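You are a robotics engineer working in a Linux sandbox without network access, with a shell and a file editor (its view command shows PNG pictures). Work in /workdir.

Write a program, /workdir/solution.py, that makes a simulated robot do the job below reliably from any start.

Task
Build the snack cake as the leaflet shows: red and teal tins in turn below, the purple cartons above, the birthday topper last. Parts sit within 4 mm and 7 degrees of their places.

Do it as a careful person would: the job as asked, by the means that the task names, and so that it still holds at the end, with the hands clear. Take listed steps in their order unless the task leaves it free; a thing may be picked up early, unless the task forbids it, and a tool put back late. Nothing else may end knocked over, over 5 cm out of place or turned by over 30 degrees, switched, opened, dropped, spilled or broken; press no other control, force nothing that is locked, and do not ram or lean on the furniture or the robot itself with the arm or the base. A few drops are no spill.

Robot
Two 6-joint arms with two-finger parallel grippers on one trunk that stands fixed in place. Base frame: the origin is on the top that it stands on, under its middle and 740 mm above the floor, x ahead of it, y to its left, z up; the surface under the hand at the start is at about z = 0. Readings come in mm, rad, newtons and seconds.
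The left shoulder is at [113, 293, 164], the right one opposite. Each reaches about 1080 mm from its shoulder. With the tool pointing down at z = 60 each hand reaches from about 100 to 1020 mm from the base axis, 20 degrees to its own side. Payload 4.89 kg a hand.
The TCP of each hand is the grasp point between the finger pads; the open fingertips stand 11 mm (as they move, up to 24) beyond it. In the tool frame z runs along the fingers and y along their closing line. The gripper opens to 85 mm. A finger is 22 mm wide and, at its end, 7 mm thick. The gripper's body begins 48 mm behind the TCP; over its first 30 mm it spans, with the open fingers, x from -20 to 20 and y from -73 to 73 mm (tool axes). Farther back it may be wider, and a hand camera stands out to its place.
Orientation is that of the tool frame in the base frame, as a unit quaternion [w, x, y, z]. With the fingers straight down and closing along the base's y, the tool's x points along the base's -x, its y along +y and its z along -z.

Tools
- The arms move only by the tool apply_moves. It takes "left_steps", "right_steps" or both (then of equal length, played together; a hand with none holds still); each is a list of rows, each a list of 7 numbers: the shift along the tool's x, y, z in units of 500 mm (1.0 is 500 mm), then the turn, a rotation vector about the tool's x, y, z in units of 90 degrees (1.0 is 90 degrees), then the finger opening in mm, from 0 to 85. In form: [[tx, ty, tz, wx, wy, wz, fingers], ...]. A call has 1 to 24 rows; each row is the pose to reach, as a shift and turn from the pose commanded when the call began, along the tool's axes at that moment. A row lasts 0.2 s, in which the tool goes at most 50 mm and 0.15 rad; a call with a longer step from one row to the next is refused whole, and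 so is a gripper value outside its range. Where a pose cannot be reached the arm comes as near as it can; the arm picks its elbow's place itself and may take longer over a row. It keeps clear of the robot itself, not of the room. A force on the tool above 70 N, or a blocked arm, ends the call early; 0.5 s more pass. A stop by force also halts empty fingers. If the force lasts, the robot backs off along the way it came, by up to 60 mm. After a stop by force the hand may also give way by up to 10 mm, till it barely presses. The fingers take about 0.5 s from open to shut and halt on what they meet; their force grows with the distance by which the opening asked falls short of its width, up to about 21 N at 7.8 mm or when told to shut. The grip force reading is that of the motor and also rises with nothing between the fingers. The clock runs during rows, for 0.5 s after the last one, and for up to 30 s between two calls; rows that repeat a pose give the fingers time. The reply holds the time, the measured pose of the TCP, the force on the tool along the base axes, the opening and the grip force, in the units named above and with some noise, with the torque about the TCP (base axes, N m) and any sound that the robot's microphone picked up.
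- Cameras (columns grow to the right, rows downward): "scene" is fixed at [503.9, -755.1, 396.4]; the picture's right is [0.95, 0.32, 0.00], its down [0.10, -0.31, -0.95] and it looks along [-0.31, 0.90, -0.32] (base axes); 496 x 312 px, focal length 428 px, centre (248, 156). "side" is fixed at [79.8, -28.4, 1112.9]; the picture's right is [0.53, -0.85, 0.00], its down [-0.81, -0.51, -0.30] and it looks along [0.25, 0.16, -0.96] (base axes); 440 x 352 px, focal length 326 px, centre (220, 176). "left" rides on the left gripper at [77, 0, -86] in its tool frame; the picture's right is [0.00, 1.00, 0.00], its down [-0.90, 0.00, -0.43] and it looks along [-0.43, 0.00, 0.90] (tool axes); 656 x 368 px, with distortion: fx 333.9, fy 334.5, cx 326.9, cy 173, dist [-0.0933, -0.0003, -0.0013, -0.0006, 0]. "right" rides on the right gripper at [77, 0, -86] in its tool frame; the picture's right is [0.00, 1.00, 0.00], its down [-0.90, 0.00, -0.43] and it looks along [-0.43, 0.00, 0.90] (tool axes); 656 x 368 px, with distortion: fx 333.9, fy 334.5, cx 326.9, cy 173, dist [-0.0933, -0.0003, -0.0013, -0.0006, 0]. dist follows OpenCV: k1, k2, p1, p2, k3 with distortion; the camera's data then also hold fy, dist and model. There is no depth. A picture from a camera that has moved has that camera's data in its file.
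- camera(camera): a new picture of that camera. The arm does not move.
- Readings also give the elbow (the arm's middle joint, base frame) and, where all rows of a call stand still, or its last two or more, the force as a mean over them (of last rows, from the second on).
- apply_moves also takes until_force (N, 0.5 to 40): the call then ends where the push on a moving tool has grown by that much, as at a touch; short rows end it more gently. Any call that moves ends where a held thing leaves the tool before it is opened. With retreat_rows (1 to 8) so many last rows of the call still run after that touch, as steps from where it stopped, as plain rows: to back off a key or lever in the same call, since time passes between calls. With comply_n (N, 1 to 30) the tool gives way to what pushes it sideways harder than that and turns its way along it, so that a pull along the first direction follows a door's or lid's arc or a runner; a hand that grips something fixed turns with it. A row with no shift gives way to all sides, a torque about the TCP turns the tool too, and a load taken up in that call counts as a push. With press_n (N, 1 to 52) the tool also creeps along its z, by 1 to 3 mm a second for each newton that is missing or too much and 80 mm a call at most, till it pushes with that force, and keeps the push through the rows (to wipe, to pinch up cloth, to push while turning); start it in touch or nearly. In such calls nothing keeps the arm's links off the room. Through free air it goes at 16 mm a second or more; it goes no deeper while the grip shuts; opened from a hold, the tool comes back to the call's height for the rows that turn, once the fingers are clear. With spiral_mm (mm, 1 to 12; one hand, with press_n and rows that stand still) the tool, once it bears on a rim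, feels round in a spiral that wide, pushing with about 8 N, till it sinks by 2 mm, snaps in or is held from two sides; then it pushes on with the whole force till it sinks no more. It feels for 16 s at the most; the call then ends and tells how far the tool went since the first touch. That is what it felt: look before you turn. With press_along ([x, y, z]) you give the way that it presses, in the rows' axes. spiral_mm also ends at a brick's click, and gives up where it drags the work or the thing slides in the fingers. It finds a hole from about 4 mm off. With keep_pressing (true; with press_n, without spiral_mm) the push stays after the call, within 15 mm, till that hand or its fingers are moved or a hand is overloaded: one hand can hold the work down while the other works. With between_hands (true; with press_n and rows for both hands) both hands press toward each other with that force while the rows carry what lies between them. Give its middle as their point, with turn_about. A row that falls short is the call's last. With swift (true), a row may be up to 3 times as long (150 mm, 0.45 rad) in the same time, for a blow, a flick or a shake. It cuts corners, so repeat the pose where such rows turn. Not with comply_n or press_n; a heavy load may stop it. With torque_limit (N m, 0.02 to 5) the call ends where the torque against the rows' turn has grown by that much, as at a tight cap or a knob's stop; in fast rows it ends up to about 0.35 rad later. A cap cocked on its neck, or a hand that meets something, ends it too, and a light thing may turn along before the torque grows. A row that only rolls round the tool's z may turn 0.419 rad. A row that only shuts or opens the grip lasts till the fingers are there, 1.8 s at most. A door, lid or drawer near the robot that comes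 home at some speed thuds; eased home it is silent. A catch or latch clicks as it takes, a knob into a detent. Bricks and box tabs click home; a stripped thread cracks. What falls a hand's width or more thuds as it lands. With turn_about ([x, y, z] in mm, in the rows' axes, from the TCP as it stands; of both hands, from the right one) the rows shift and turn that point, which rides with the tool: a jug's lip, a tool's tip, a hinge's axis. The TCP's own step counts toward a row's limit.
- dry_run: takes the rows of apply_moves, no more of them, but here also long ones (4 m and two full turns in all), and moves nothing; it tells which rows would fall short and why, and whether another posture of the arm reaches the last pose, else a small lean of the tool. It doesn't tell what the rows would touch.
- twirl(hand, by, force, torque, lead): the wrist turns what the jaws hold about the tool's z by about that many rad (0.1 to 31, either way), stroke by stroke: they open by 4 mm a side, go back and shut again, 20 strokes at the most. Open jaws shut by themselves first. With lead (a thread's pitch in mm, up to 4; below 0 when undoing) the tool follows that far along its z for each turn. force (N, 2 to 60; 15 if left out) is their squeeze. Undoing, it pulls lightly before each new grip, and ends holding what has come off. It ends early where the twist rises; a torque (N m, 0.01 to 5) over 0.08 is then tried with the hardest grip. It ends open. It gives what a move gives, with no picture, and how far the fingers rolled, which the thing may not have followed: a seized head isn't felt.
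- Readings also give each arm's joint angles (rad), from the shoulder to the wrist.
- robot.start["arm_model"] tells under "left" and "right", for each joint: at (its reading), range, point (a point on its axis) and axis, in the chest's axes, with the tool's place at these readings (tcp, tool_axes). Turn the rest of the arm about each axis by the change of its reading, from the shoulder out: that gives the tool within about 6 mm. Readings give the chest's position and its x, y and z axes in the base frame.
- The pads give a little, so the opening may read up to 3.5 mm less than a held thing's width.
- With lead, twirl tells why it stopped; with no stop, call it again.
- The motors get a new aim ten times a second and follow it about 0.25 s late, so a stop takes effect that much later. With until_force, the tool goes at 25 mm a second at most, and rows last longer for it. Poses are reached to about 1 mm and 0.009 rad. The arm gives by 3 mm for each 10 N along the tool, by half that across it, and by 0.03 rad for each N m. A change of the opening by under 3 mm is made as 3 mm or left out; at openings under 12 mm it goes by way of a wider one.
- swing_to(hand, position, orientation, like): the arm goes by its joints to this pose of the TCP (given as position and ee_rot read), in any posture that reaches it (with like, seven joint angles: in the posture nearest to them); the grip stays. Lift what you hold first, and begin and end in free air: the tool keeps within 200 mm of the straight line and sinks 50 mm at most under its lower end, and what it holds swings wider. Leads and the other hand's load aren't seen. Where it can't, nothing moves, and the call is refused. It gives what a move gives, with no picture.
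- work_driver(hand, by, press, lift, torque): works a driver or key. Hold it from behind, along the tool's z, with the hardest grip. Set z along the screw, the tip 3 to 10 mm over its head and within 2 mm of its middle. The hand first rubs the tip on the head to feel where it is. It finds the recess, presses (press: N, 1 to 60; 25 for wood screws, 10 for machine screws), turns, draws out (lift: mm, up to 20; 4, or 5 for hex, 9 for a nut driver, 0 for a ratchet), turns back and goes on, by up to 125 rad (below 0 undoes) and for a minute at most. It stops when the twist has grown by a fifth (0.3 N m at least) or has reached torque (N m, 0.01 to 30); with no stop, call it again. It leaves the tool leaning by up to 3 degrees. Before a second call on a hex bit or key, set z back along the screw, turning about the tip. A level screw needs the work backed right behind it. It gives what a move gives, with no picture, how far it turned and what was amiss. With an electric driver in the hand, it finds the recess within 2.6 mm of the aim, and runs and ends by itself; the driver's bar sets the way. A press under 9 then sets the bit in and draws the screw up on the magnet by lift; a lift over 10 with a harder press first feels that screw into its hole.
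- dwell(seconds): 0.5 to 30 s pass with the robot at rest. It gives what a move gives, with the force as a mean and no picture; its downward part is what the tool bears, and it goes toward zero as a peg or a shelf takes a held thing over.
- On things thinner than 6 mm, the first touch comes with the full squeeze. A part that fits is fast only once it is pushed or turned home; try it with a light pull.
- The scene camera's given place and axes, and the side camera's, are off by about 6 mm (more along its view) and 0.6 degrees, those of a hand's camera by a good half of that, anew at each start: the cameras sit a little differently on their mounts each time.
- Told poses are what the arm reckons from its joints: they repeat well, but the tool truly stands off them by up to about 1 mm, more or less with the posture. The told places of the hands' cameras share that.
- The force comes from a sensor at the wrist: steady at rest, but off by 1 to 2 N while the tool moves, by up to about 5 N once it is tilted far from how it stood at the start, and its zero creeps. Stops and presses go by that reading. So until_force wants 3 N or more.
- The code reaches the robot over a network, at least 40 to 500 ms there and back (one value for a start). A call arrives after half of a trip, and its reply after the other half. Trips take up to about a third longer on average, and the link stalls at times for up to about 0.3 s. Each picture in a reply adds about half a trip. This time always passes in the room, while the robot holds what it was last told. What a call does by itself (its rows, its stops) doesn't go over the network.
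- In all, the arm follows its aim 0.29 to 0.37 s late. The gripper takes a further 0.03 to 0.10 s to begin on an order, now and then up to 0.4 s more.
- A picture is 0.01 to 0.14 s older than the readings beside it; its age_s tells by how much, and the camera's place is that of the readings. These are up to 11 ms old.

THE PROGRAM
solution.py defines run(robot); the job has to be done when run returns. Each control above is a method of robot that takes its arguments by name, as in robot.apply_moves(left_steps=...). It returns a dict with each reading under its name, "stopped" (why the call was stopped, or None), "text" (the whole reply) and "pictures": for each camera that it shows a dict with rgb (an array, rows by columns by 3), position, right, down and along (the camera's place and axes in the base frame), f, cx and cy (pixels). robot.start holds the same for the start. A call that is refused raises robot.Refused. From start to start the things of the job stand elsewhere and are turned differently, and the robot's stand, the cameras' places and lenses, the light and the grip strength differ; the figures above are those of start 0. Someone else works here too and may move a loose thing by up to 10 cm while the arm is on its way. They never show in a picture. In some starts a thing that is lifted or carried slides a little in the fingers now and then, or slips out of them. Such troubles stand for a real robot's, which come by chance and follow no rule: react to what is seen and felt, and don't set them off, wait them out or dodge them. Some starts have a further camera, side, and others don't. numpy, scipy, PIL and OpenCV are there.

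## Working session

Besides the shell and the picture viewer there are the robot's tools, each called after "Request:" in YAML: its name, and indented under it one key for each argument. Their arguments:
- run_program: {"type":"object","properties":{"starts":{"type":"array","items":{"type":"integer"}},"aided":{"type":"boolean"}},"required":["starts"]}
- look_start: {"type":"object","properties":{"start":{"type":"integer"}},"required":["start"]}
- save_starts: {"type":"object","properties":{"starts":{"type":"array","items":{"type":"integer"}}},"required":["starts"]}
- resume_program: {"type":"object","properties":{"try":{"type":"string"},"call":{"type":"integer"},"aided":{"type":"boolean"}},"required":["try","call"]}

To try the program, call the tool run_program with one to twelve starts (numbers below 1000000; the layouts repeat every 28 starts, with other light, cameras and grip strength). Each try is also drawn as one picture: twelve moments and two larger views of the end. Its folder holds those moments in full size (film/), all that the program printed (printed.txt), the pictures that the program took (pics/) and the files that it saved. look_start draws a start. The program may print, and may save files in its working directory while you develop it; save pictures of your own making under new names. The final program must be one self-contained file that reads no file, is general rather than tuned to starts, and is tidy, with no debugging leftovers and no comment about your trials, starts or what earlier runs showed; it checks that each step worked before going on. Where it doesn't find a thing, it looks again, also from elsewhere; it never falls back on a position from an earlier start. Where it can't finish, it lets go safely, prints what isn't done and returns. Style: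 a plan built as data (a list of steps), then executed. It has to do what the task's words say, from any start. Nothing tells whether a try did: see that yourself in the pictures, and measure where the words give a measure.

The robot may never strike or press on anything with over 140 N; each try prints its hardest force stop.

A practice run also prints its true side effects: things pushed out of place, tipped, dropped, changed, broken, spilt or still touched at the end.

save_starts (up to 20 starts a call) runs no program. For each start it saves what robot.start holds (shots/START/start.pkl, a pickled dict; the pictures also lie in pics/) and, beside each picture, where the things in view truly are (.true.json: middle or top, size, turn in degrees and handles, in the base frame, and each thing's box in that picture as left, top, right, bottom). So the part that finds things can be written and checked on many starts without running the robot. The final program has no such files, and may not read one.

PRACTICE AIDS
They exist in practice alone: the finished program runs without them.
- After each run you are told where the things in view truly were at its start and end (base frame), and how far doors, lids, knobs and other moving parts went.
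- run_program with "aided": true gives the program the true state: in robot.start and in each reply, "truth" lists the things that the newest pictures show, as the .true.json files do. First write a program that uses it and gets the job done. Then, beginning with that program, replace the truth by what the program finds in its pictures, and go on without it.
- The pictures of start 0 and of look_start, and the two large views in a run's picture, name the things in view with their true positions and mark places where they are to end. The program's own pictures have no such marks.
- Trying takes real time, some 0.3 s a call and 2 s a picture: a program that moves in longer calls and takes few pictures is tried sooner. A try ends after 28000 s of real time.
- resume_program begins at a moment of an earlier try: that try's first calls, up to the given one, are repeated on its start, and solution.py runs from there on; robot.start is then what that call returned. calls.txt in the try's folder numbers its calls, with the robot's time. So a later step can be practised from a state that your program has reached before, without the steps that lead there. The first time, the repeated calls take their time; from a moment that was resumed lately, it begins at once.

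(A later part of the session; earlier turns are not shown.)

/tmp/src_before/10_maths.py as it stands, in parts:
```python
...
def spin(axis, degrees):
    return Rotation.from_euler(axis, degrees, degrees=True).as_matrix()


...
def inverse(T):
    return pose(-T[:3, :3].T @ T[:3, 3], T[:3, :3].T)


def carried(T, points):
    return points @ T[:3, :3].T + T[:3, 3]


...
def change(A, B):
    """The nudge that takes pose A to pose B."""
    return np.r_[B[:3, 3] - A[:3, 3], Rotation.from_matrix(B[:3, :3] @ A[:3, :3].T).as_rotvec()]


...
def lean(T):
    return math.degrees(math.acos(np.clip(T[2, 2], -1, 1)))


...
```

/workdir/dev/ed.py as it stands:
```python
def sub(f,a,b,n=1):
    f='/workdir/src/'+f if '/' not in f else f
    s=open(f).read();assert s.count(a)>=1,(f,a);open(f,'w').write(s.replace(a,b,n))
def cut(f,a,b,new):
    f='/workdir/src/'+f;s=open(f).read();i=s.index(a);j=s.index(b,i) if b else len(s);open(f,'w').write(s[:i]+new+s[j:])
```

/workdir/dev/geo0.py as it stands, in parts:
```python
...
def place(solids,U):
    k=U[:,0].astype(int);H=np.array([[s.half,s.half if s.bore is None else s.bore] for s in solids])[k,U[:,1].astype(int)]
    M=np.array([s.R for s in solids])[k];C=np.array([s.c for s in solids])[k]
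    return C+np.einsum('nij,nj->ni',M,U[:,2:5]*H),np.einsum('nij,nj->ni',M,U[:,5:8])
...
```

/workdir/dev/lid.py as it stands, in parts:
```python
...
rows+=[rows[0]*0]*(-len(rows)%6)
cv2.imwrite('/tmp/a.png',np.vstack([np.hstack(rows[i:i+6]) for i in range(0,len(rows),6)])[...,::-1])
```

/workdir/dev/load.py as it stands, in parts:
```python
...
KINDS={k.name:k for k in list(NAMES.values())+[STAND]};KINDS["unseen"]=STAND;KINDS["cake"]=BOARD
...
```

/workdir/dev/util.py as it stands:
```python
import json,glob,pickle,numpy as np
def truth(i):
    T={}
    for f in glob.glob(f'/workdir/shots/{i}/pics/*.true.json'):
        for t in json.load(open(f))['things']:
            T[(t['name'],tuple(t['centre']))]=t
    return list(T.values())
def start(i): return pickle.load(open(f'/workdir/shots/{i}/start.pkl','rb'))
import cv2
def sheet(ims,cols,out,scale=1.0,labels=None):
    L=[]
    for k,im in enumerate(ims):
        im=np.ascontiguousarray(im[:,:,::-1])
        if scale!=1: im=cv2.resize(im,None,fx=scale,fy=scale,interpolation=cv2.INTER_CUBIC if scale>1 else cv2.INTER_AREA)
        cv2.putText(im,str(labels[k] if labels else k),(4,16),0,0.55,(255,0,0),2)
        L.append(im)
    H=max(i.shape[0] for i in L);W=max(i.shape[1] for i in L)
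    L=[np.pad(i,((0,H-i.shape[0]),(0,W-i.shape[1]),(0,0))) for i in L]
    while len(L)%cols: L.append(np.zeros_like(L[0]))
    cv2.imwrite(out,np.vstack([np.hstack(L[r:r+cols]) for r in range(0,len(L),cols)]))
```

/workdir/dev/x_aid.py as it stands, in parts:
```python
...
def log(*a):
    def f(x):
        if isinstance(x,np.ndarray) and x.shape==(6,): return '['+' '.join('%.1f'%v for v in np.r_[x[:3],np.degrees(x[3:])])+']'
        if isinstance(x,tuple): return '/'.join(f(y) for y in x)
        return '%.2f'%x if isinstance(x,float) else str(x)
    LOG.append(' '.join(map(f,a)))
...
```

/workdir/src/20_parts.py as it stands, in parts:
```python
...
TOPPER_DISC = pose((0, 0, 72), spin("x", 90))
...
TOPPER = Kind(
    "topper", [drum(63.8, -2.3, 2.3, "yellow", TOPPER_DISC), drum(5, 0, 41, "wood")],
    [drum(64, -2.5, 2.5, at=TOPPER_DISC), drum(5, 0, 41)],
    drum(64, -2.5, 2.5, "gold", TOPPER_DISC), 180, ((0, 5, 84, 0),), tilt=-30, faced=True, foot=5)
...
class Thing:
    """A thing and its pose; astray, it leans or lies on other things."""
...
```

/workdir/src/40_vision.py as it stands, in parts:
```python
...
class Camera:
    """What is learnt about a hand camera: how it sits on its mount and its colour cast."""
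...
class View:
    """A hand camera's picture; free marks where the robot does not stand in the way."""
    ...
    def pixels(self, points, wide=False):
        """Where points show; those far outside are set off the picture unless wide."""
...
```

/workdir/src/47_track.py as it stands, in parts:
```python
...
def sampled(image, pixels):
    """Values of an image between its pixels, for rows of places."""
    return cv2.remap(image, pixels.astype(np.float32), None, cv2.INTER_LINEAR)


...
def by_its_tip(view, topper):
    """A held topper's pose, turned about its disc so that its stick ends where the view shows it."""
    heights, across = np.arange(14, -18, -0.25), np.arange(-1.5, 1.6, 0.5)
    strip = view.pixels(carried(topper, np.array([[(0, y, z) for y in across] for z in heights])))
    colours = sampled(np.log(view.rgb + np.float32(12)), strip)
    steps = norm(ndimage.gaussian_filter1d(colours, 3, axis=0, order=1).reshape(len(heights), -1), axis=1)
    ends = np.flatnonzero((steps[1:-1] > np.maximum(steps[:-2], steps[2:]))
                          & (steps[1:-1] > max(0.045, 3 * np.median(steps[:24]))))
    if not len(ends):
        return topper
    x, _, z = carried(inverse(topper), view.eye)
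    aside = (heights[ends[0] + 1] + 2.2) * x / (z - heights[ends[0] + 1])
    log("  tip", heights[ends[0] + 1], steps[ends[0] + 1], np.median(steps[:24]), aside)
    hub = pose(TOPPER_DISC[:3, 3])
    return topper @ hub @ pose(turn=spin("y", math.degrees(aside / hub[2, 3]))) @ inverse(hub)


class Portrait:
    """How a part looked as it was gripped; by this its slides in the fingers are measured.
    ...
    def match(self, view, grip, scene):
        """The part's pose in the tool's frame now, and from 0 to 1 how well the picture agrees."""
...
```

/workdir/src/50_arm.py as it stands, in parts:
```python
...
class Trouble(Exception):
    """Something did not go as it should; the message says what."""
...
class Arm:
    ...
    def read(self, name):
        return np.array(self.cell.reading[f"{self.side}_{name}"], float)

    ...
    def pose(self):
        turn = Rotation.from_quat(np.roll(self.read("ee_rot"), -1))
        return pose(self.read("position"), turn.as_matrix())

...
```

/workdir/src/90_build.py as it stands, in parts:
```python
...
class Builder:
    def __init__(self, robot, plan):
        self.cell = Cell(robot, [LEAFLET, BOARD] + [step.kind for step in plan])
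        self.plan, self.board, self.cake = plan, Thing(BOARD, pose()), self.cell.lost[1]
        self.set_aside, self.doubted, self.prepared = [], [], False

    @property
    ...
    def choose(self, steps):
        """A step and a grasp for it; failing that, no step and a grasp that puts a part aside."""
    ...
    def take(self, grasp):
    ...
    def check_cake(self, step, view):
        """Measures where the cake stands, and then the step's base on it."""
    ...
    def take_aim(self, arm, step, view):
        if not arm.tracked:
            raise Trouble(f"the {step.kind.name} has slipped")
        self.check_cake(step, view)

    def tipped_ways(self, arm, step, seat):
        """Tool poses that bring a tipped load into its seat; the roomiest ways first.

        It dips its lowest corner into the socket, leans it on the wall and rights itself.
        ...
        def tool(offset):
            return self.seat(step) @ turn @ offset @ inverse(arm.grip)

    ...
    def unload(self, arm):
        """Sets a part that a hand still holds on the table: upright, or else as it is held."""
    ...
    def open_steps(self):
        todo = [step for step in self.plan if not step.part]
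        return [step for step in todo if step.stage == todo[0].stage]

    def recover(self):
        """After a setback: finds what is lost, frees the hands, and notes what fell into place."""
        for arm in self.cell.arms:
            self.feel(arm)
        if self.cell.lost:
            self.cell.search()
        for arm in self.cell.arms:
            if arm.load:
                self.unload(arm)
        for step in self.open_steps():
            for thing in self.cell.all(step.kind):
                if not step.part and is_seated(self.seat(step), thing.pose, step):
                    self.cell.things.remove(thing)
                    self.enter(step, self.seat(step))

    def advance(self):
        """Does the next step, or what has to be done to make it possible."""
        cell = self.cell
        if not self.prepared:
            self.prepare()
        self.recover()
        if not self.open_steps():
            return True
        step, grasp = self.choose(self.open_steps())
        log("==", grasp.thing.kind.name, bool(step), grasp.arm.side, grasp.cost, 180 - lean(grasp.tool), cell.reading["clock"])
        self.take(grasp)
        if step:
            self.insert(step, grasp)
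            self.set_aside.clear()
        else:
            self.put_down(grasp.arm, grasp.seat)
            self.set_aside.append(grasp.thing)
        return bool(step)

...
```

```bash
cd /workdir && cat src/60_grips.py src/70_cell.py; cat dev/t_top.py; cat build.sh; cat dev/x_aid.py
```

```text
# ---------------------------------------------------------------- choosing grips

TILTS = (0, 15, 23, 30, 38, 45, 53, 60, 75, 90)


@dataclass
class Grasp:
    """A way to take a thing: tool is the tool's pose in the thing's frame."""
    cost: float
    arm: Arm
    thing: Thing
    tool: np.ndarray
    width: float
    seat: np.ndarray = None


def alike(kind):
    """The turns about its z that leave a kind looking the same."""
    return [pose(turn=spin("z", a)) for a in range(0, 360, int(kind.period) or 15)]


def is_blind(kind, tool):
    """Whether the hand's camera, at this tool pose in a slender thing's frame, sees it end on."""
    return max(norm(carried(tool, CAMERA[:3, 3])[:2]), kind.tell.half[0]) < 42


def is_plain(kind, tool):
    """Whether the hand's camera, at this tool pose in a thing's frame, sees no print on it."""
    return kind is CARTON and abs(tool[1, 1]) > 0.7


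def holds(thing, tilt):
    """(cost, tool pose in the thing's frame, width) of the holds with this tilt, either way."""
    kind = thing.kind
    backs = (0, 5, 10, 15, 20)[:5 if thing.fallen and not kind.tell.round else 3]
    for (turn, width, height, aside), lean_by, back in itertools.product(kind.holds, {tilt, -tilt}, backs):
        if thing.fallen and aside:
            continue
        height = thing.fallen and kind.middle or height
        tool = pose((aside, 0, height), spin("z", turn) @ TOOL_DOWN @ spin("y", lean_by))
        tool = tool @ pose((0, 0, PAD_LENGTH / 2 - fingertip(width) - back))
        cost = (tilt + 3 * abs(lean_by - kind.tilt)) / 15 + back / 5 + abs(aside) / 2
        yield cost + 12 * is_blind(kind, tool) + 4 * is_plain(kind, tool), tool, width


def strain(arm, tools, width, thing, pans):
    """How awkward it is to stand at each tool pose and to work the fingers there."""
    tools = np.array(tools)
    q = arm.linkage.joints(tools)
    q[(q[:, 0] < pans[0]) | (q[:, 0] > pans[1])] = np.nan
    room = arm.room(q, width + SPARE_OPENING, alone=True)
    left = room >= SNUG_ROOM
    room[left] = np.minimum(room[left], arm.room(q[left], width, ignore=thing, alone=True))
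    cost = 12 / np.maximum(room, 1) + (q[:, 5] / 2.2) ** 4 + (q[:, 2] - 1.8) ** 2
    cost += np.maximum(-tools[:, 1, 3] * np.sign(arm.linkage.shoulder[1]), 0) / 150
    cost += 8 * (norm((tools[:, :3, 3] - arm.other.linkage.shoulder)[:, :2], axis=1) < 280)
    for miss in arm.misses:
        cost += 20 * (norm((tools - miss)[:, :3] * (1, 1, 1, 0.02), axis=(1, 2)) < 0.8)
    return np.where(room >= SNUG_ROOM, cost, np.inf)


def grasps(arms, thing, seat):
    """The ways for one of the arms to take a thing and to set it on seat, the best first."""
    kind, found = thing.kind, []
    turns, pans = alike(kind), {arm: arm.free_pans() for arm in arms}
    swing = np.array([[abs(wrapped(heading(seat @ b) - heading(thing.pose @ a))) for b in turns]
                      for a in turns])
    swing = swing / 180 + 20 * kind.faced * (swing > 90)
    for tilt, later in zip(TILTS, TILTS[1:] + (180,)):
        for (cost, tool, width), arm in itertools.product(holds(thing, tilt), arms):
            taking = strain(arm, [thing.pose @ t @ tool for t in turns], width, thing, pans[arm])
            if taking.min() == np.inf:
                continue
            setting = strain(arm, [seat @ t @ tool for t in turns], width, thing, pans[arm])
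            total = cost + taking[:, None] + setting + swing
            a, b = np.unravel_index(total.argmin(), total.shape)
            if total[a, b] < np.inf:
                found.append(Grasp(total[a, b], arm, thing, turns[a] @ tool, width,
                                   seat @ turns[b] @ inverse(turns[a])))
        found.sort(key=lambda grasp: grasp.cost)
        while found and found[0].cost < 3 + min(cost for cost, _, _ in holds(thing, later)):
            yield found.pop(0)
    yield from found
# ---------------------------------------------------------------- looking at the table

STAND = Kind("mast foot", MAST_FOOT, MAST_FOOT, None, 360)
FAR_SIDE = box(240, 1700, 0, 285, at=pose((580, 200, 0)))
CLUTTER_HEIGHT, TABLE_RUN, PAN_DRIFT = 102.0, 1020.0, 0.08


class Cell:
    """The robot, and what it knows of the things on the table.

    lost lists the things that have to be found: their kind, and where they last were if known.
    views holds all pictures so far; those from fresh on show the table as it is now.
    """

    def __init__(self, robot, kinds):
        self.robot, self.reading = robot, robot.start
        self.things, self.lost = [Thing(STAND, pose())], [Thing(kind, None) for kind in kinds]
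        self.fixtures = [MAST] + [drum(100, -50, 50, at=pose(picture["position"]))
                                  for name, picture in robot.start["pictures"].items()
                                  if name not in ("left", "right")]
        self.arms = [Arm(self, side) for side in ("left", "right")]
        self.random, self.views, self.fresh = np.random.default_rng(0), [], 0

    def all(self, kind):
        return [thing for thing in self.things if thing.kind is kind]

    def besides(self, thing):
        return [other for other in self.things if other is not thing]

    def nearest_arm(self, point):
        return min(self.arms, key=lambda arm: norm(arm.linkage.shoulder - point))

    def room_from(self):
        """The low corner of the room that the arms keep to; the table runs on past the leaflet."""
        ends = [leaflet.pose[1, 3] - TABLE_RUN for leaflet in self.all(LEAFLET)]
        return np.array([ROOM_FROM[0], min([ROOM_FROM[1], *ends]), ROOM_FROM[2]])

    def clutter_height(self):
        """How high a thing may stand where none is known to be."""
        tops = [solid.skin(50)[:, 2].max() for thing in self.lost if thing.pose is not None
                and thing.kind is not LEAFLET for solid in thing.solids("hull")]
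        return max([CLUTTER_HEIGHT, *tops])

    def obstacles(self, *ignored):
        """The solids to keep clear of; till the leaflet is found, all room that it might take up."""
        solids = [s for thing in self.things if thing not in ignored for s in thing.solids("hull")]
        return solids if self.all(LEAFLET) else solids + [FAR_SIDE]

    def lose(self, thing, witnesses=0):
        """Notes that a thing has to be found; witnesses counts the last views that missed it."""
        self.things = self.besides(thing)
        self.lost.append(thing)
        self.fresh = len(self.views) - witnesses

    def sightings(self, thing, views, fallen):
        """Where the views suggest that a lost thing is: on the table, or else leaning on others."""
        yield find(thing.kind, views, self.things, fallen)
        if fallen and len(views) > 3 and thing.kind.holds and thing.pose is not None:
            yield find_astray(thing.kind, views[-5:], self.things, thing.pose[:3, 3])

    def detect(self, views, fallen):
        """Finds lost things in the views, the large ones first; with fallen, in any pose."""
        absent = []
        for thing in sorted(self.lost, key=lambda t: -t.kind.tell.half.max()):
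            sightings = () if thing.kind in absent else self.sightings(thing, views, fallen)
            found = next((seen for seen in sightings if seen and (not fallen or self.confirm(seen))), None)
            if not found:
                absent.append(thing.kind)
                continue
            thing.pose, thing.astray = found.pose, found.astray
            self.lost.remove(thing)
            self.things.append(thing)
            if thing.kind is TOPPER and not (thing.fallen or thing.astray):
                self.things = [other for other in self.things if other.kind is not HOLDER]
                self.things.append(Thing(HOLDER, shifted(thing.pose, -TOPPER.foot * UP)))

    def confirm(self, thing):
        """Whether a closer look from another side shows a thing where it seemed to be."""
        if thing.kind is LEAFLET:
            return True
        self.things.append(thing)
        try:
            return any(self.measure(thing, self.close_up(thing)) for _ in range(2))
        finally:
            self.things.remove(thing)

    def scout(self, merit):
        """Takes a picture from a posture near at hand; merit rates the views that they would give."""
        offers = []
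        for arm in self.arms:
            low, high = np.clip(np.clip(arm.free_pans(), -1.6, 1.1),
                                *arm.linkage.limits[0] + (PAN_DRIFT, -PAN_DRIFT))
            q = self.random.uniform((low, -0.8, 1.2, -0.7, 1.05, -2.4), (high, 0.4, 2.3, 0.7, 2.1, 2.4), (500, 6))
            q[:, 3] += q[:, 1] + q[:, 2]
            outlook, own = arm.outlook(), []
            for goal in arm.open_among(arm.linkage.layout(q)[0])[:120]:
                travel = abs(arm.linkage.joints(goal)[0] - arm.joints) @ JOINT_WEIGHTS
                own.append((merit(outlook.imagined(goal)) / (1200 * bool(arm.load) + 400 + travel), arm, goal))
            offers += heapq.nlargest(6, own, key=lambda offer: offer[0])
        for _, arm, goal in sorted(offers, key=lambda offer: -offer[0]):
            try:
                legs = arm.route(arm.aim, goal)
            except Trouble:
                continue
            arm.follow(legs)
            return arm, arm.look()
        raise Trouble("there is no place to look from")

    def scan(self, spots, interest):
        """Takes the picture that shows most of the interesting spots; lowers their interest."""
        arm, view = self.scout(lambda view: view.clarity(spots) @ interest)
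        interest *= 1 - 0.7 * view.clarity(spots) - 0.2 * arm.outlook().imagined(view.tool).clarity(spots)

    def close_up(self, thing):
        """Takes a near picture of a thing, from another side than the last ones."""
        tell = thing.kind.tell.moved(thing.pose)
        middle, skin = tell.frame[:3, 3], tell.skin(40)

        def merit(view):
            aside = min(norm(np.cross(view.eye - middle, old.eye - middle)) / norm(old.eye - middle)
                        for old in self.views[-3:])
            clear = view.clarity(middle[None])[0]
            if clear > 0:
                clear *= 0.05 + in_sight(view.eye, skin, self.besides(thing)).mean()
            return clear * min(aside, 120) / norm(view.eye - middle) ** 2

        return self.scout(merit)[1]

    def survey(self):
        """The first look round. The shoulders stay put, as a thing may stand in their way."""
        spots = table_grid(25)
        hands = np.mean([arm.aim[:3, 3] for arm in self.arms], 0) * (0.5, 1, 0)
        interest = np.exp(-(norm((spots - hands) * (1.5, 1, 0), axis=1) / 700) ** 2)
        limits = [arm.linkage.limits.copy() for arm in self.arms]
        try:
            for arm in self.arms:
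                arm.linkage.limits[0] = arm.joints[0] + (-PAN_DRIFT - 0.02, PAN_DRIFT + 0.02)
            for count in (8, 3, 3):
                for _ in range(count):
                    self.scan(spots, interest)
                self.detect(self.views, False)
                if not self.lost:
                    break
        finally:
            for arm, saved in zip(self.arms, limits):
                arm.linkage.limits = saved

    def search(self):
        """Looks for the lost things, first where they last were and then all over the table."""
        spots, first = table_grid(25), self.fresh
        interest, sought = np.full(len(spots), 0.01), list(self.lost)
        for thing in self.lost:
            if thing.pose is not None:
                interest += 1 / (1 + (norm((spots - thing.pose[:3, 3])[:, :2], axis=1) / 130) ** 4)
        for count in (1, 1, 2, 3, 4, 4):
            for _ in range(count):
                self.scan(spots, interest)
                self.review(self.views[-1])
            self.detect(self.views[first:][-8:], True)
            if not self.lost:
                break
        for thing in self.all(CARTON):
            if thing in sought and thing.fallen:
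                self.orient(thing)
        if self.lost:
            raise Trouble("can't find the " + " or the ".join(thing.kind.name for thing in self.lost))

    def orient(self, carton):
        """Tells a fallen carton's top from its foot."""
        evidence = 0.0
        for _ in range(5):
            view = self.scout(lambda view: carton_face(view, carton)[1])[1]
            self.measure(carton, view)
            evidence += right_way_up(view, carton)
            log("  print", evidence, carton_face(view, carton)[1])
            if abs(evidence) > 0.12:
                break
        if evidence < 0:
            carton.pose = carton.pose @ pose(62 * UP, spin("y", 180))

    def measure(self, thing, view, slack=ON_TABLE, reach=14):
        """Sets a thing's pose right, if a view shows it well enough."""
        holders = [holder for holder in self.all(HOLDER) if thing.kind is TOPPER
                   and norm(holder.pose[:3, 3] - thing.pose[:3, 3]) < 10]
        trial = Thing(TOPPER_IN_HOLDER if holders else thing.kind, thing.pose)
        scene = [other for other in self.besides(thing) if other not in holders]
        share, count = fit([trial], [view], scene, ASTRAY if thing.astray else slack, reach=reach)
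        log("  see", thing.kind.name, (share, count), change(thing.pose, trial.pose))
        if share < 0.45 * min(reach / 10, 1) or count < 30:
            return False
        for holder in holders:
            holder.pose = shifted(trial.pose, -TOPPER.foot * UP)
        thing.pose = trial.pose
        return True

    def refine(self):
        """Measures each part anew in all pictures that are still true, trying other turns too."""
        for thing in self.things:
            best, first = 0.45, thing.pose
            for turn in range(0, thing.kind.period or 1, 30) if thing.kind.holds else ():
                trial = Thing(thing.kind, first @ around(0, turn))
                share, count = fit([trial], self.views[self.fresh:], self.besides(thing), reach=8)
                if share > best and count > 30:
                    best, thing.pose = share, trial.pose
                if best > 0.65 or thing.fallen or thing.astray:
                    break
            log("  refined", thing.kind.name, best, change(first, thing.pose))

    def review(self, view, near=None):
        """Notes which parts have left their places; returns those near a point, measured anew."""
        measured = []
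        for thing in list(self.things):
            if not thing.kind.holds or any(thing is arm.load for arm in self.arms):
                continue
            if near is not None and norm((thing.pose[:3, 3] - near)[:2]) < 150 and self.measure(thing, view):
                measured.append(thing)
            elif is_gone(thing, view, self.things):
                log("gone", thing.kind.name, thing.pose[:3, 3])
                self.lose(thing, 1)
        return measured

    def vantage(self, arm, thing, near):
        """A picture of a thing from a pose above near that shows much of it."""
        offsets = itertools.product((0, -50, 50, 110), (0, -60, 60, -120, 120), (0, 40, 90, 130))
        ahead = spin("z", heading(near @ pose(turn=spin("z", 90))) - 90)
        goals, merits = arm.open_among([shifted(near, ahead @ by) for by in offsets]), []
        outlook = arm.outlook()
        for goal in goals:
            if arm.load:
                arm.load.pose = goal @ arm.grip
            points = outlook.imagined(goal).edges(thing, self.things)[0]
            merits.append(math.log(len(points) + 1) - norm(change(near, goal)[:3]) / 150)
        if not arm.go_to_any(goals[np.argsort(merits)[::-1]]):
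            raise Trouble(f"the {arm.side} arm has no place to look from")
        return arm.look()

    def calibrate(self, arm):
        """Learns how a camera sits on its hand, by turning the hand over a large part."""
        large = [t for t in self.things if t.kind.tell in (BOARD.tell, MIDDLE_TIER.tell)]
        target = min(large, key=lambda t: abs(norm(t.pose[:3, 3] - arm.linkage.shoulder) - 520))
        x, y, _ = target.pose[:3, 3] - arm.linkage.shoulder
        above = target.pose[:3, 3] + 145 * UP
        goals = [pose(above + rise * UP, spin("z", math.degrees(math.atan2(y, x)) + turn) @ TOOL_DOWN)
                 for turn, rise in ((0, 110), (-115, 0), (0, 0), (115, 0))]
        arm.other.make_way(goals)
        views = []
        for goal in goals:
            if arm.go_to_any([shifted(goal, rise * UP) for rise in (0, 40, 80)]):
                views.append(arm.look())
        views += [view for view in self.views if view.camera is arm.camera and view not in views][:4]
        for reach in (8, 5):
            score = fit(large + self.all(TOP_TIER), views, self.things, ON_TABLE / 2,
                        reach=reach, mount_slack=MOUNT_SLACK)
        log("mount", arm.side, len(views), score, np.round(change(pose(), arm.camera.mount) * (1, 1, 1, 1e3, 1e3, 1e3), 1))
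from load import *
import load
O=[]
load.log=lambda *a:O.append('tip %.1f(%.2f/%.3f)>%.1f'%a[1:])
for n,keep in pickle.load(open('/tmp/topper.pkl','rb')):
    V=[]
    for k,d in keep:
        v=View.__new__(View);v.__dict__.update(d);v.camera=Camera(d['mount'],d['gain']);v.things=[Thing(KINDS[a],T) for a,T in d['things']];V.append(v)
    L=open(f'/workdir/runs/{n}/log.txt').read()
    import re
    g=re.findall(r'gripped \[(.*?)\] (\S+)',L)[-1];t=Thing(TOPPER,pose([float(x) for x in g[0].split()],spin('z',float(g[1]))))
    sc=[x for x in V[0].things if x.kind is not TOPPER];P=Portrait(V[0],t,sc);grip=inverse(V[0].tool)@t.pose;O.clear()
    for v in V[1:3]:
        g2,s=P.match(v,grip,sc);O.append('| %.2f %s'%(s,np.round(change(pose(),inverse(grip)@g2)*(1,1,1,57,57,57),1)[[0,2,4]]));grip=g2
        by_its_tip(v,v.tool@grip)
    print(n,*O)
#!/bin/bash
# usage: build.sh [extra dev file]; joins src/*.py (and the extra file) into solution.py; without one, log lines are stripped
cd /workdir
python - "$@" <<'P'
import glob,sys,re
parts=[open(f).read().strip('\n') for f in sorted(glob.glob('src/[0-9]*.py'))+sys.argv[1:]]
text='\n\n\n'.join(parts)+'\n'
if len(sys.argv)==1: text=re.sub(r'(?m)^ *(if [^\n]*: )?log\([^\n]*\n','',text)
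open('solution.py','w').write(text)
P
python -m py_compile solution.py && wc -l solution.py
import pickle, traceback, time
np.set_printoptions(precision=2,suppress=True,linewidth=170)
def log(*a):
    def f(x):
        if isinstance(x,np.ndarray) and x.shape==(6,): return '['+' '.join('%.1f'%v for v in np.r_[x[:3],np.degrees(x[3:])])+']'
        if isinstance(x,tuple): return '/'.join(f(y) for y in x)
        return '%.2f'%x if isinstance(x,float) else str(x)
    LOG.append(' '.join(map(f,a)))
LOG=[];TRUTH={};VIEWS=[]
NAMES={'round cake board':BOARD,'square pillar':PILLAR,'red wafer roll tin':RED_TIN,'teal wafer roll tin':TEAL_TIN,'middle tier':MIDDLE_TIER,'plum drop carton':CARTON,'top tier':TOP_TIER,'birthday topper':TOPPER,'topper holder':HOLDER,'leaflet':LEAFLET}
class Spy:
    def __init__(s,r): s.r=r;s.start=r.start;s.Refused=r.Refused;s.note(r.start)
    def note(s,x):
        for t in x.get('truth') or []:
            if not any(n==t['name'] and norm(np.subtract(c,t['centre']))<15 for n,c in TRUTH): TRUTH[t['name'],tuple(t['centre'])]=t
        return x
    def __getattr__(s,n): return lambda **k:s.note(getattr(s.r,n)(**k))
def _detect(self):
    for t in TRUTH.values():
        k=NAMES.get(t['name'])
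        if k is None: continue
        T=pose((*t['centre'][:2],5 if k is TOPPER else 0),spin('z',t.get('yaw',0)))
        if k is LEAFLET: T=T@pose(turn=spin('z',90))@pose((-96.5,0,0))
        if k is BOARD and T[1,0]>0: T=T@pose(turn=spin('z',180))
        self.things.append(Thing(k,T))
    log('survey',len(TRUTH),self.reading['clock'])
    pickle.dump(list(TRUTH.values()),open('truth.pkl','wb'))
if 'detect' not in vars(Cell): Cell.detect=_detect
_look=Arm.look
def _look2(self):
    v=_look(self);VIEWS.append(dict(side=self.side,tools=[a.pose for a in self.cell.arms],told=v.told,rgb=v.rgb,free=np.packbits(v.free),focal=v.focal,centre=v.centre,dist=v.dist,mount=v.camera.mount,gain=v.camera.gain,things=[(t.kind.name,t.pose,t is self.load) for t in self.cell.things]));LOG.append(f'#{len(VIEWS)-1}');return v
Arm.look=_look2
_run=run
def _alarm(*a): raise KeyboardInterrupt('watchdog')
def run(robot):
    import signal
    try: signal.signal(signal.SIGALRM,_alarm);signal.alarm(9000)
    except Exception as e: LOG.append('no watchdog '+str(e))
    try: _run(Spy(robot))
    except BaseException: LOG.append(traceback.format_exc()[-900:]);print(LOG[-1][-200:])
    finally:
        open('log.txt','w').write('\n'.join(LOG).replace('\n#',' #')+'\n');pickle.dump(VIEWS,open('views.pkl','wb'))
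MAX_SETBACKS=7
```

```bash
cd /workdir/dev && cat > t_top2.py <<'E'
from load import *
import load,re
load.log=lambda *a:None
def tipinfo(view, topper):
    heights, across = np.arange(14, -18, -0.25), np.arange(-1.5, 1.6, 0.5)
    strip = view.pixels(carried(topper, np.array([[(0, y, z) for y in across] for z in heights])))
    colours = sampled(np.log(view.rgb + np.float32(12)), strip)
    steps = norm(ndimage.gaussian_filter1d(colours, 3, axis=0, order=1).reshape(len(heights), -1), axis=1)
    return heights,steps,sampled(view.rgb,strip)
rows=[];ims=[]
for n,keep in pickle.load(open('/tmp/topper.pkl','rb')):
    V=[]
    for k,d in keep:
        v=View.__new__(View);v.__dict__.update(d);v.camera=Camera(d['mount'],d['gain']);v.things=[Thing(KINDS[a],T) for a,T in d['things']];V.append(v)
    L=open(f'/workdir/runs/{n}/log.txt').read()
    g=re.findall(r'gripped \[(.*?)\] (\S+)',L)[-1];t=Thing(TOPPER,pose([float(x) for x in g[0].split()],spin('z',float(g[1]))))
    sc=[x for x in V[0].things if x.kind is not TOPPER];P=Portrait(V[0],t,sc);grip=inverse(V[0].tool)@t.pose;O=[]
    for v in V[1:3]:
        g2,s=P.match(v,grip,sc);O.append('| %.2f z%.1f'%(s,change(pose(),inverse(grip)@g2)[2]));grip=g2
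        h,st,im=tipinfo(v,v.tool@grip);ims.append(im)
        md=np.median(st[:24])
        O.append('md %.3f max %.3f'%(md,st[:24].max()))
        for th in (0.035,0.045,0.06):
            k=np.flatnonzero(st>max(th,2.5*md));O.append('%.1f'%h[k[0]] if len(k) else '-')
    print(n,*O)
im=np.hstack([np.pad(i,((0,0),(0,1),(0,0))) for i in ims]).astype(np.uint8)
cv2.imwrite('/tmp/a.png',cv2.resize(im,None,fx=3,fy=3,interpolation=cv2.INTER_NEAREST)[...,::-1])
E
python t_top2.py
```

```text
050_start112 | 0.81 z0.0 md 0.008 max 0.011 -0.5 -0.8 -1.0 | 0.84 z0.0 md 0.010 max 0.017 -0.5 -1.0 -1.2
050_start113 | 0.72 z0.0 md 0.006 max 0.009 0.2 0.0 -0.2 | 0.71 z0.0 md 0.007 max 0.012 -0.8 -1.0 -1.5
050_start115 | 0.90 z0.0 md 0.017 max 0.024 0.0 -0.2 -0.5 | 0.89 z0.0 md 0.017 max 0.026 -0.8 -0.8 -1.0
050_start122 | 0.93 z0.0 md 0.011 max 0.017 0.0 -0.2 -0.5 | 0.91 z0.0 md 0.007 max 0.015 -0.2 -0.5 -0.8
050_start132 | 0.95 z0.0 md 0.005 max 0.008 -1.0 -1.5 -2.0 | 0.96 z0.0 md 0.007 max 0.011 -0.5 -0.8 -1.0
050_start133 | 0.95 z0.0 md 0.006 max 0.012 0.2 0.0 -0.2 | 0.94 z0.0 md 0.008 max 0.014 0.0 -0.2 -0.5
050_start135 | 0.86 z0.0 md 0.016 max 0.025 -0.2 -0.2 -0.5 | 0.86 z0.0 md 0.014 max 0.022 -0.5 -0.8 -1.0
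050_start137 | 0.91 z0.0 md 0.009 max 0.011 0.2 0.0 -0.2 | 0.90 z0.0 md 0.007 max 0.010 -0.8 -1.0 -1.5
050_start16 | 0.95 z0.0 md 0.008 max 0.012 0.2 0.0 -0.2 | 0.94 z0.0 md 0.008 max 0.011 -0.5 -1.0 -1.5
050_start27 | 0.95 z0.0 md 0.004 max 0.007 -0.2 -0.5 -0.8 | 0.95 z0.0 md 0.008 max 0.010 -0.5 -0.8 -1.0
050_start9 | 0.89 z0.0 md 0.005 max 0.010 -0.8 -1.0 -1.2 | 0.89 z0.0 md 0.005 max 0.013 -0.5 -0.8 -1.0
051_start116 | 0.77 z0.0 md 0.009 max 0.012 0.5 0.2 0.0 | 0.80 z0.0 md 0.011 max 0.014 1.0 0.8 0.5
051_start117 | 0.90 z0.0 md 0.009 max 0.016 0.0 -0.2 -0.5 | 0.90 z0.0 md 0.009 max 0.013 -0.2 -0.5 -0.8
051_start118 | 0.95 z0.0 md 0.015 max 0.024 0.0 -0.2 -0.5 | 0.95 z0.0 md 0.016 max 0.030 -0.8 -1.0 -1.2
051_start119 | 0.92 z0.0 md 0.005 max 0.009 -0.8 -1.0 -1.2 | 0.90 z-1.2 md 0.008 max 0.009 0.8 0.5 0.2
051_start120 | 0.88 z0.0 md 0.007 max 0.015 -0.2 -0.2 -0.8 | 0.88 z0.0 md 0.008 max 0.013 -0.2 -0.5 -1.0
051_start123 | 0.90 z0.0 md 0.014 max 0.026 0.2 0.0 0.0 | 0.92 z0.0 md 0.015 max 0.024 0.5 0.2 -0.2
051_start125 | 0.94 z0.0 md 0.006 max 0.008 0.2 0.0 -0.2 | 0.92 z0.0 md 0.006 max 0.012 0.0 -0.2 -0.5
051_start126 | 0.76 z0.0 md 0.004 max 0.008 0.2 -0.2 -0.5 | 0.72 z0.0 md 0.005 max 0.009 -0.5 -1.0 -1.8
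051_start129 | 0.92 z0.0 md 0.008 max 0.015 0.2 0.0 -0.2 | 0.92 z0.0 md 0.010 max 0.017 -0.2 -0.5 -0.8
051_start130 | 0.90 z-1.6 md 0.008 max 0.014 2.2 2.0 1.8 | 0.89 z0.0 md 0.009 max 0.015 2.0 1.8 1.8
051_start131 | 0.81 z0.0 md 0.009 max 0.020 0.0 -0.2 -0.5 | 0.86 z0.0 md 0.007 max 0.010 0.0 -0.2 -0.5
051_start150 | 0.86 z0.0 md 0.010 max 0.011 0.2 -0.2 -0.8 | 0.86 z0.0 md 0.010 max 0.016 -0.5 -0.8 -1.2
046_start11 | 0.87 z0.0 md 0.006 max 0.010 -0.5 -1.0 -2.0 | 0.87 z0.0 md 0.007 max 0.010 0.8 0.8 0.5
046_start12 | 0.94 z0.0 md 0.008 max 0.015 0.0 -0.2 -0.5 | 0.93 z0.0 md 0.007 max 0.010 -0.5 -0.8 -1.0
046_start13 | 0.90 z0.0 md 0.008 max 0.012 -0.8 -1.0 -1.2 | 0.89 z0.0 md 0.008 max 0.012 -0.5 -1.0 -1.2
046_start15 | 0.96 z0.0 md 0.004 max 0.005 0.2 0.0 -0.2 | 0.96 z0.0 md 0.006 max 0.013 -0.8 -1.0 -1.2
046_start16 | 0.96 z0.0 md 0.006 max 0.011 0.2 0.0 -0.2 | 0.95 z0.0 md 0.009 max 0.013 -0.8 -1.0 -1.5
046_start18 | 0.97 z0.0 md 0.012 max 0.017 0.0 -0.2 -0.2 | 0.97 z0.0 md 0.012 max 0.021 0.0 0.0 -0.2
046_start2 | 0.94 z0.0 md 0.007 max 0.010 0.0 -0.2 -0.5 | 0.94 z0.0 md 0.007 max 0.011 -0.5 -0.5 -0.8
046_start22 | 0.93 z0.0 md 0.013 max 0.026 0.0 0.0 -0.2 | 0.92 z0.0 md 0.014 max 0.017 -0.8 -1.0 -1.5
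046_start24 | 0.91 z0.0 md 0.008 max 0.012 0.2 0.0 -0.2 | 0.89 z0.0 md 0.011 max 0.022 -0.2 -0.5 -0.8
046_start26 | 0.90 z0.0 md 0.018 max 0.024 0.2 0.2 -0.2 | 0.87 z0.0 md 0.016 max 0.026 -0.5 -0.8 -1.2
```

```bash
cd /workdir/dev && python - <<'E'
from ed import sub,cut
cut('47_track.py','    ends = np.flatnonzero((steps[1:-1]','    hub = pose(TOPPER_DISC','''    ends = heights[steps > max(0.035, 2.5 * np.median(steps[:24]))]
    if not len(ends) or ends[0] > 8:
        return topper
    x, _, z = carried(inverse(topper), view.eye)
    aside = (ends[0] + 0.2) * x / (z - ends[0])
    log("  tip", ends[0], np.median(steps[:24]), aside)
''')
E
sed -n 33,52p ../src/47_track.py; cat ed.py; grep -n "topper" -A14 ../runs/051_start130/log.txt | tail -60
```

```text
def by_its_tip(view, topper):
    """A held topper's pose, turned about its disc so that its stick ends where the view shows it."""
    heights, across = np.arange(14, -18, -0.25), np.arange(-1.5, 1.6, 0.5)
    strip = view.pixels(carried(topper, np.array([[(0, y, z) for y in across] for z in heights])))
    colours = sampled(np.log(view.rgb + np.float32(12)), strip)
    steps = norm(ndimage.gaussian_filter1d(colours, 3, axis=0, order=1).reshape(len(heights), -1), axis=1)
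    ends = heights[steps > max(0.035, 2.5 * np.median(steps[:24]))]
    if not len(ends) or ends[0] > 8:
        return topper
    x, _, z = carried(inverse(topper), view.eye)
    aside = (ends[0] + 0.2) * x / (z - ends[0])
    log("  tip", ends[0], np.median(steps[:24]), aside)
    hub = pose(TOPPER_DISC[:3, 3])
    return topper @ hub @ pose(turn=spin("y", math.degrees(aside / hub[2, 3]))) @ inverse(hub)


class Portrait:
    """How a part looked as it was gripped; by this its slides in the fingers are measured.

def sub(f,a,b,n=1):
    f='/workdir/src/'+f if '/' not in f else f
    s=open(f).read();assert s.count(a)>=1,(f,a);open(f,'w').write(s.replace(a,b,n))
def cut(f,a,b,new):
    f='/workdir/src/'+f;s=open(f).read();i=s.index(a);j=s.index(b,i) if b else len(s);open(f,'w').write(s[:i]+new+s[j:])
322:  see topper 0.90/198 [0.1 -0.0 -0.1 0.0 0.0 0.1] #114
323:  see topper 0.89/257 [0.0 -0.1 0.5 0.0 0.0 -0.0]
324-  gap 4.00 27.8 #115
325:  see topper 0.92/229 [-0.0 -0.3 -0.1 0.0 0.0 0.1]
326-  gripped [449.27 594.39   4.98] 72.72
327-  load 0.93 [5.9 -0.0 -0.3 -0.0 3.9 0.0] 28.0 #116
328-  cake 0.93/382 [0.4 -0.7 -0.7 0.0 0.0 -0.3]
329-  base 0.96/218 [0.1 -0.2 0.1 -0.1 -0.0 0.3]
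330-  load 0.93 [0.0 0.0 0.0 0.0 0.0 0.0] 28.1 #117
331-  cake 0.98/157 [-0.2 0.7 -0.2 0.0 0.0 0.1]
332-  base 0.98/123 [-0.0 -0.1 0.1 -0.1 -0.0 0.0]
333-  stop 0 stopped in row 8 (left hand): the force on the tool changed by as much as was asked; the c
334-  spiral [1.3 0.4 22.5 0.3 0.2 0.1] None
335-  load 0.92 [0.0 0.0 0.0 0.0 0.0 0.0] 27.9 #118
336-  in [0.9 0.5 22.6 0.2 0.1 -0.0] [-0.9 -0.1  5.9]
337-  load 0.93 [0.0 0.0 0.0 0.0 0.0 0.0] 27.9 #119
338-  cake 0.88/282 [1.3 -0.0 0.1 0.0 0.0 3.1]
339-  base 0.95/193 [0.1 -0.2 0.0 -0.0 -0.0 -0.0]
--
367:TROUBLE the topper does not go into its place
368-  load 0.94 [0.0 0.0 0.0 0.0 0.0 0.0] 27.6 #128
369-  stop 0 stopped in row 9 (left hand): the force on the tool changed by as much as was asked; the c
370-  load 0.94 [0.0 0.0 0.0 0.0 0.0 0.0] 27.8 #129
371-  down [-0.7 -1.5 -0.1 -0.4 -0.1 -0.2] #130
372:  see topper 0.00/84 [0.0 0.0 0.0 0.0 0.0 0.0]
373:gone topper [360.  10.   0.]
374:TROUBLE no arm can bring the topper to its place #131
375:find topper 1.10 [258.72 -12.49   5.  ] 0.00 #132
376:  see topper 0.00/83 [0.0 0.0 0.0 0.0 0.0 0.0] #133
377:  see topper 0.05/82 [-2.9 4.5 0.0 0.0 0.0 -3.6] #134
378:find topper 1.03 [ 316.03 -350.39    4.92] 0.00 #135
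379:  see topper 0.00/79 [0.0 0.0 0.0 0.0 0.0 0.0] #136
380:  see topper 0.00/72 [0.0 0.0 0.0 0.0 0.0 0.0]
381-   astray? [223.  34.  15.] 0 0 0.73 183 1.50 88.76
382-   astray? [223.  34.  15.] 0 15 0.75 179 1.51 88.66
383-   astray? [223.  34.  15.] 0 30 0.64 184 1.40 92.34
384-   astray? [223.  34.  15.] 0 45 0.33 185 1.15 100.38
385-   astray? [223.  34.  15.] 0 60 0.36 191 1.03 109.36
386-   astray? [223.  34.  15.] 0 75 0.32 194 0.93 109.25
387-   astray? [223.  34.  15.] 0 90 0.21 185 0.67 104.43
388-   astray? [223.  34.  15.] 0 105 0.20 183 0.74 102.92
389-   astray? [223.  34.  15.] 0 120 0.35 194 1.00 101.33
390-   astray? [223.  34.  15.] 0 135 0.44 199 1.21 100.67
391-   astray? [223.  34.  15.] 0 150 0.60 185 1.36 93.21
392-   astray? [223.  34.  15.] 0 165 0.73 185 1.49 89.09
393-   astray? [223.  34.  15.] 180 0 0.68 207 1.46 90.88
394-   astray? [223.  34.  15.] 180 15 0.67 206 1.47 90.66
--
453:find astray topper 1.59 [232.24 111.74   5.38] 88.58 #137
454:  see topper 0.39/75 [1.6 -1.2 -0.5 0.9 0.3 -0.1] #138
455:  see topper 1.00/100 [0.8 -0.3 -1.6 1.3 2.1 -1.4] #139
456:  see topper 0.94/99 [0.7 -0.2 -0.1 -0.2 0.4 -0.5]
457:TROUBLE no arm can bring the topper to its place #140
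458:  see topper 0.85/113 [-0.1 -0.1 0.4 0.8 -0.4 0.4]
459:TROUBLE no arm can bring the topper to its place #141
460:  see topper 0.86/103 [-0.3 0.3 0.9 0.7 -0.1 -0.0]
461:TROUBLE no arm can bring the topper to its place #142
462:  see topper 0.97/103 [-0.2 -0.5 -1.4 -2.4 -0.1 0.5]
463:TROUBLE no arm can bring the topper to its place
464:END ['topper'] 918.40
```

```bash
cd /workdir/dev && python - <<'E'
from ed import sub,cut
sub('90_build.py','''            raise Trouble(f"the {step.kind.name} has slipped")
        self.check_cake(step, view)
''','''            raise Trouble(f"the {step.kind.name} has slipped")
        if step.kind is TOPPER:
            arm.load.pose = by_its_tip(view, arm.load.pose)
            arm.grip = inverse(view.tool) @ arm.load.pose
        self.check_cake(step, view)
''')
sub('90_build.py','''        """After a setback: finds what is lost, frees the hands, and notes what fell into place."""
''','''        """After a setback: finds what is lost, frees the hands, and notes what fell into place.

        The topper stays in the hand, as it can't stand on the table.
        """
''')
sub('90_build.py','''            if arm.load:
                self.unload(arm)
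        for step in self.open_steps():''','''            if arm.load and arm.load.kind is not TOPPER:
                self.unload(arm)
        for step in self.open_steps():''')
sub('90_build.py','''        step, grasp = self.choose(self.open_steps())
        log("==", grasp.thing.kind.name, bool(step), grasp.arm.side, grasp.cost, 180 - lean(grasp.tool), cell.reading["clock"])
        self.take(grasp)
        if step:''','''        if not any(arm.load for arm in cell.arms):
            self.job = self.choose(self.open_steps())
            log("==", self.job[1].thing.kind.name, bool(self.job[0]), self.job[1].arm.side, self.job[1].cost, 180 - lean(self.job[1].tool), cell.reading["clock"])
            self.take(self.job[1])
        step, grasp = self.job
        if step:''')
sub('90_build.py','''        self.set_aside, self.doubted, self.prepared = [], [], False
''','''        self.set_aside, self.doubted, self.prepared, self.job = [], [], False, None
''')
E
cd ..; grep -n "== top tier" -A45 runs/051_start116/log.txt | cut -c1-150 | head -70; echo; grep -n "== top tier" -A22 runs/051_start126/log.txt | cut -c1-150 | head -40
```

```text
318:== top tier True right 6.58 0.00 899.70 #119
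319-  see top tier 0.97/221 [0.2 0.2 0.1 0.0 0.0 -0.0] #120
320-  see top tier 0.88/342 [-0.1 0.1 0.4 0.0 0.0 0.2]
321-  gap 25.90 34.6 #121
322-  see top tier 0.84/242 [-0.0 0.0 -0.0 0.0 0.0 -0.1]
323-  gripped [ 360.63 -363.      0.55] 83.88
324-  load 0.73 [-0.2 0.2 8.0 0.1 -1.0 -0.2] 7.9 #122
325-TROUBLE the top tier has slipped #123
326-find top tier 1.00 None None #124
327-find top tier 1.00 None None #125 #126
328-find top tier 1.00 None None
329-   astray? [329.38  88.61 162.  ] 0 0 0.66 177 1.35 179.26
330-   astray? [329.38  88.61 162.  ] 0 15 0.72 176 1.35 179.27
331-   astray? [329.38  88.61 162.  ] 0 30 0.69 178 1.38 179.32
332-   astray? [329.38  88.61 162.  ] 0 45 0.69 180 1.38 179.21
333-   astray? [329.38  88.61 162.  ] 0 60 0.70 178 1.37 179.28
334-   astray? [329.38  88.61 162.  ] 0 75 0.71 178 1.38 179.31
335-   astray? [329.38  88.61 162.  ] 180 0 0.70 334 1.42 0.36
336-   astray? [329.38  88.61 162.  ] 180 15 0.70 334 1.42 0.33
337-   astray? [329.38  88.61 162.  ] 180 30 0.66 343 1.38 0.53
338-   astray? [329.38  88.61 162.  ] 180 45 0.67 336 1.42 0.34
339-   astray? [329.38  88.61 162.  ] 180 60 0.70 339 1.41 0.36
340-   astray? [329.38  88.61 162.  ] 180 75 0.69 337 1.41 0.35
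341-   astray? [378.38 116.61 183.  ] 0 0 0.67 182 1.34 179.30
342-   astray? [378.38 116.61 183.  ] 0 15 0.65 182 1.34 179.34
343-   astray? [378.38 116.61 183.  ] 0 30 0.69 180 1.39 179.25
344-   astray? [378.38 116.61 183.  ] 0 45 0.67 178 1.37 179.27
345-   astray? [378.38 116.61 183.  ] 0 60 0.68 179 1.33 179.27
346-   astray? [378.38 116.61 183.  ] 0 75 0.70 181 1.39 179.29
347-   astray? [378.38 116.61 183.  ] 180 0 0.69 337 1.39 0.38
348-   astray? [378.38 116.61 183.  ] 180 15 0.54 340 1.27 0.47
349-   astray? [378.38 116.61 183.  ] 180 30 0.71 339 1.42 0.38
350-   astray? [378.38 116.61 183.  ] 180 45 0.70 341 1.41 0.38
351-   astray? [378.38 116.61 183.  ] 180 60 0.70 339 1.42 0.38
352-   astray? [378.38 116.61 183.  ] 180 75 0.70 338 1.41 0.36
353-   astray? [385.38  67.61 183.  ] 0 0 0.53 347 1.26 0.49
354-   astray? [385.38  67.61 183.  ] 0 15 0.70 338 1.41 0.35
355-   astray? [385.38  67.61 183.  ] 0 30 0.70 337 1.42 0.37
356-   astray? [385.38  67.61 183.  ] 0 45 0.70 334 1.42 0.36
357-   astray? [385.38  67.61 183.  ] 0 60 0.70 334 1.42 0.33
358-   astray? [385.38  67.61 183.  ] 0 75 0.68 347 1.40 0.46
359-   astray? [385.38  67.61 183.  ] 180 0 0.69 181 1.38 179.32
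360-   astray? [385.38  67.61 183.  ] 180 15 0.65 182 1.36 179.31
361-   astray? [385.38  67.61 183.  ] 180 30 0.66 181 1.33 179.19
362-   astray? [385.38  67.61 183.  ] 180 45 0.69 177 1.39 179.22
363-   astray? [385.38  67.61 183.  ] 180 60 0.68 179 1.37 179.29

283:== top tier True right 6.45 0.00 736.60 #100
284-  see top tier 1.00/220 [-0.2 -0.4 0.2 0.0 0.0 0.5] #101
285-  see top tier 0.94/343 [0.2 -0.0 0.1 0.0 0.0 -0.1]
286-  gap 26.00 37.8 #102
287-  see top tier 0.91/246 [-0.0 -0.0 -0.0 0.0 0.0 -0.1]
288-  gripped [ 437.16 -283.93    0.5 ] 27.07
289-  load 0.58 [0.3 -0.2 7.4 0.6 0.7 0.0] 8.9 #103
290-TROUBLE the top tier has slipped #104
291-find top tier 1.00 None None #105
292-find top tier 1.00 None None #106 #107
293-find top tier 1.00 None None
294-   astray? [332.92 128.46 155.  ] 0 0 0.80 227 1.48 179.46
295-   astray? [332.92 128.46 155.  ] 0 15 0.81 223 1.53 179.51
296-   astray? [332.92 128.46 155.  ] 0 30 0.79 222 1.49 179.32
297-   astray? [332.92 128.46 155.  ] 0 45 0.79 232 1.51 179.46
298-   astray? [332.92 128.46 155.  ] 0 60 0.79 227 1.50 179.53
299-   astray? [332.92 128.46 155.  ] 0 75 0.79 225 1.49 179.48
300-   astray? [332.92 128.46 155.  ] 180 0 0.66 417 1.42 0.57
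301-   astray? [332.92 128.46 155.  ] 180 15 0.88 419 1.61 0.53
302-   astray? [332.92 128.46 155.  ] 180 30 0.88 421 1.61 0.55
303-   astray? [332.92 128.46 155.  ] 180 45 0.88 421 1.61 0.55
304-   astray? [332.92 128.46 155.  ] 180 60 0.88 421 1.61 0.55
305-   astray? [332.92 128.46 155.  ] 180 75 0.88 421 1.61 0.55
```

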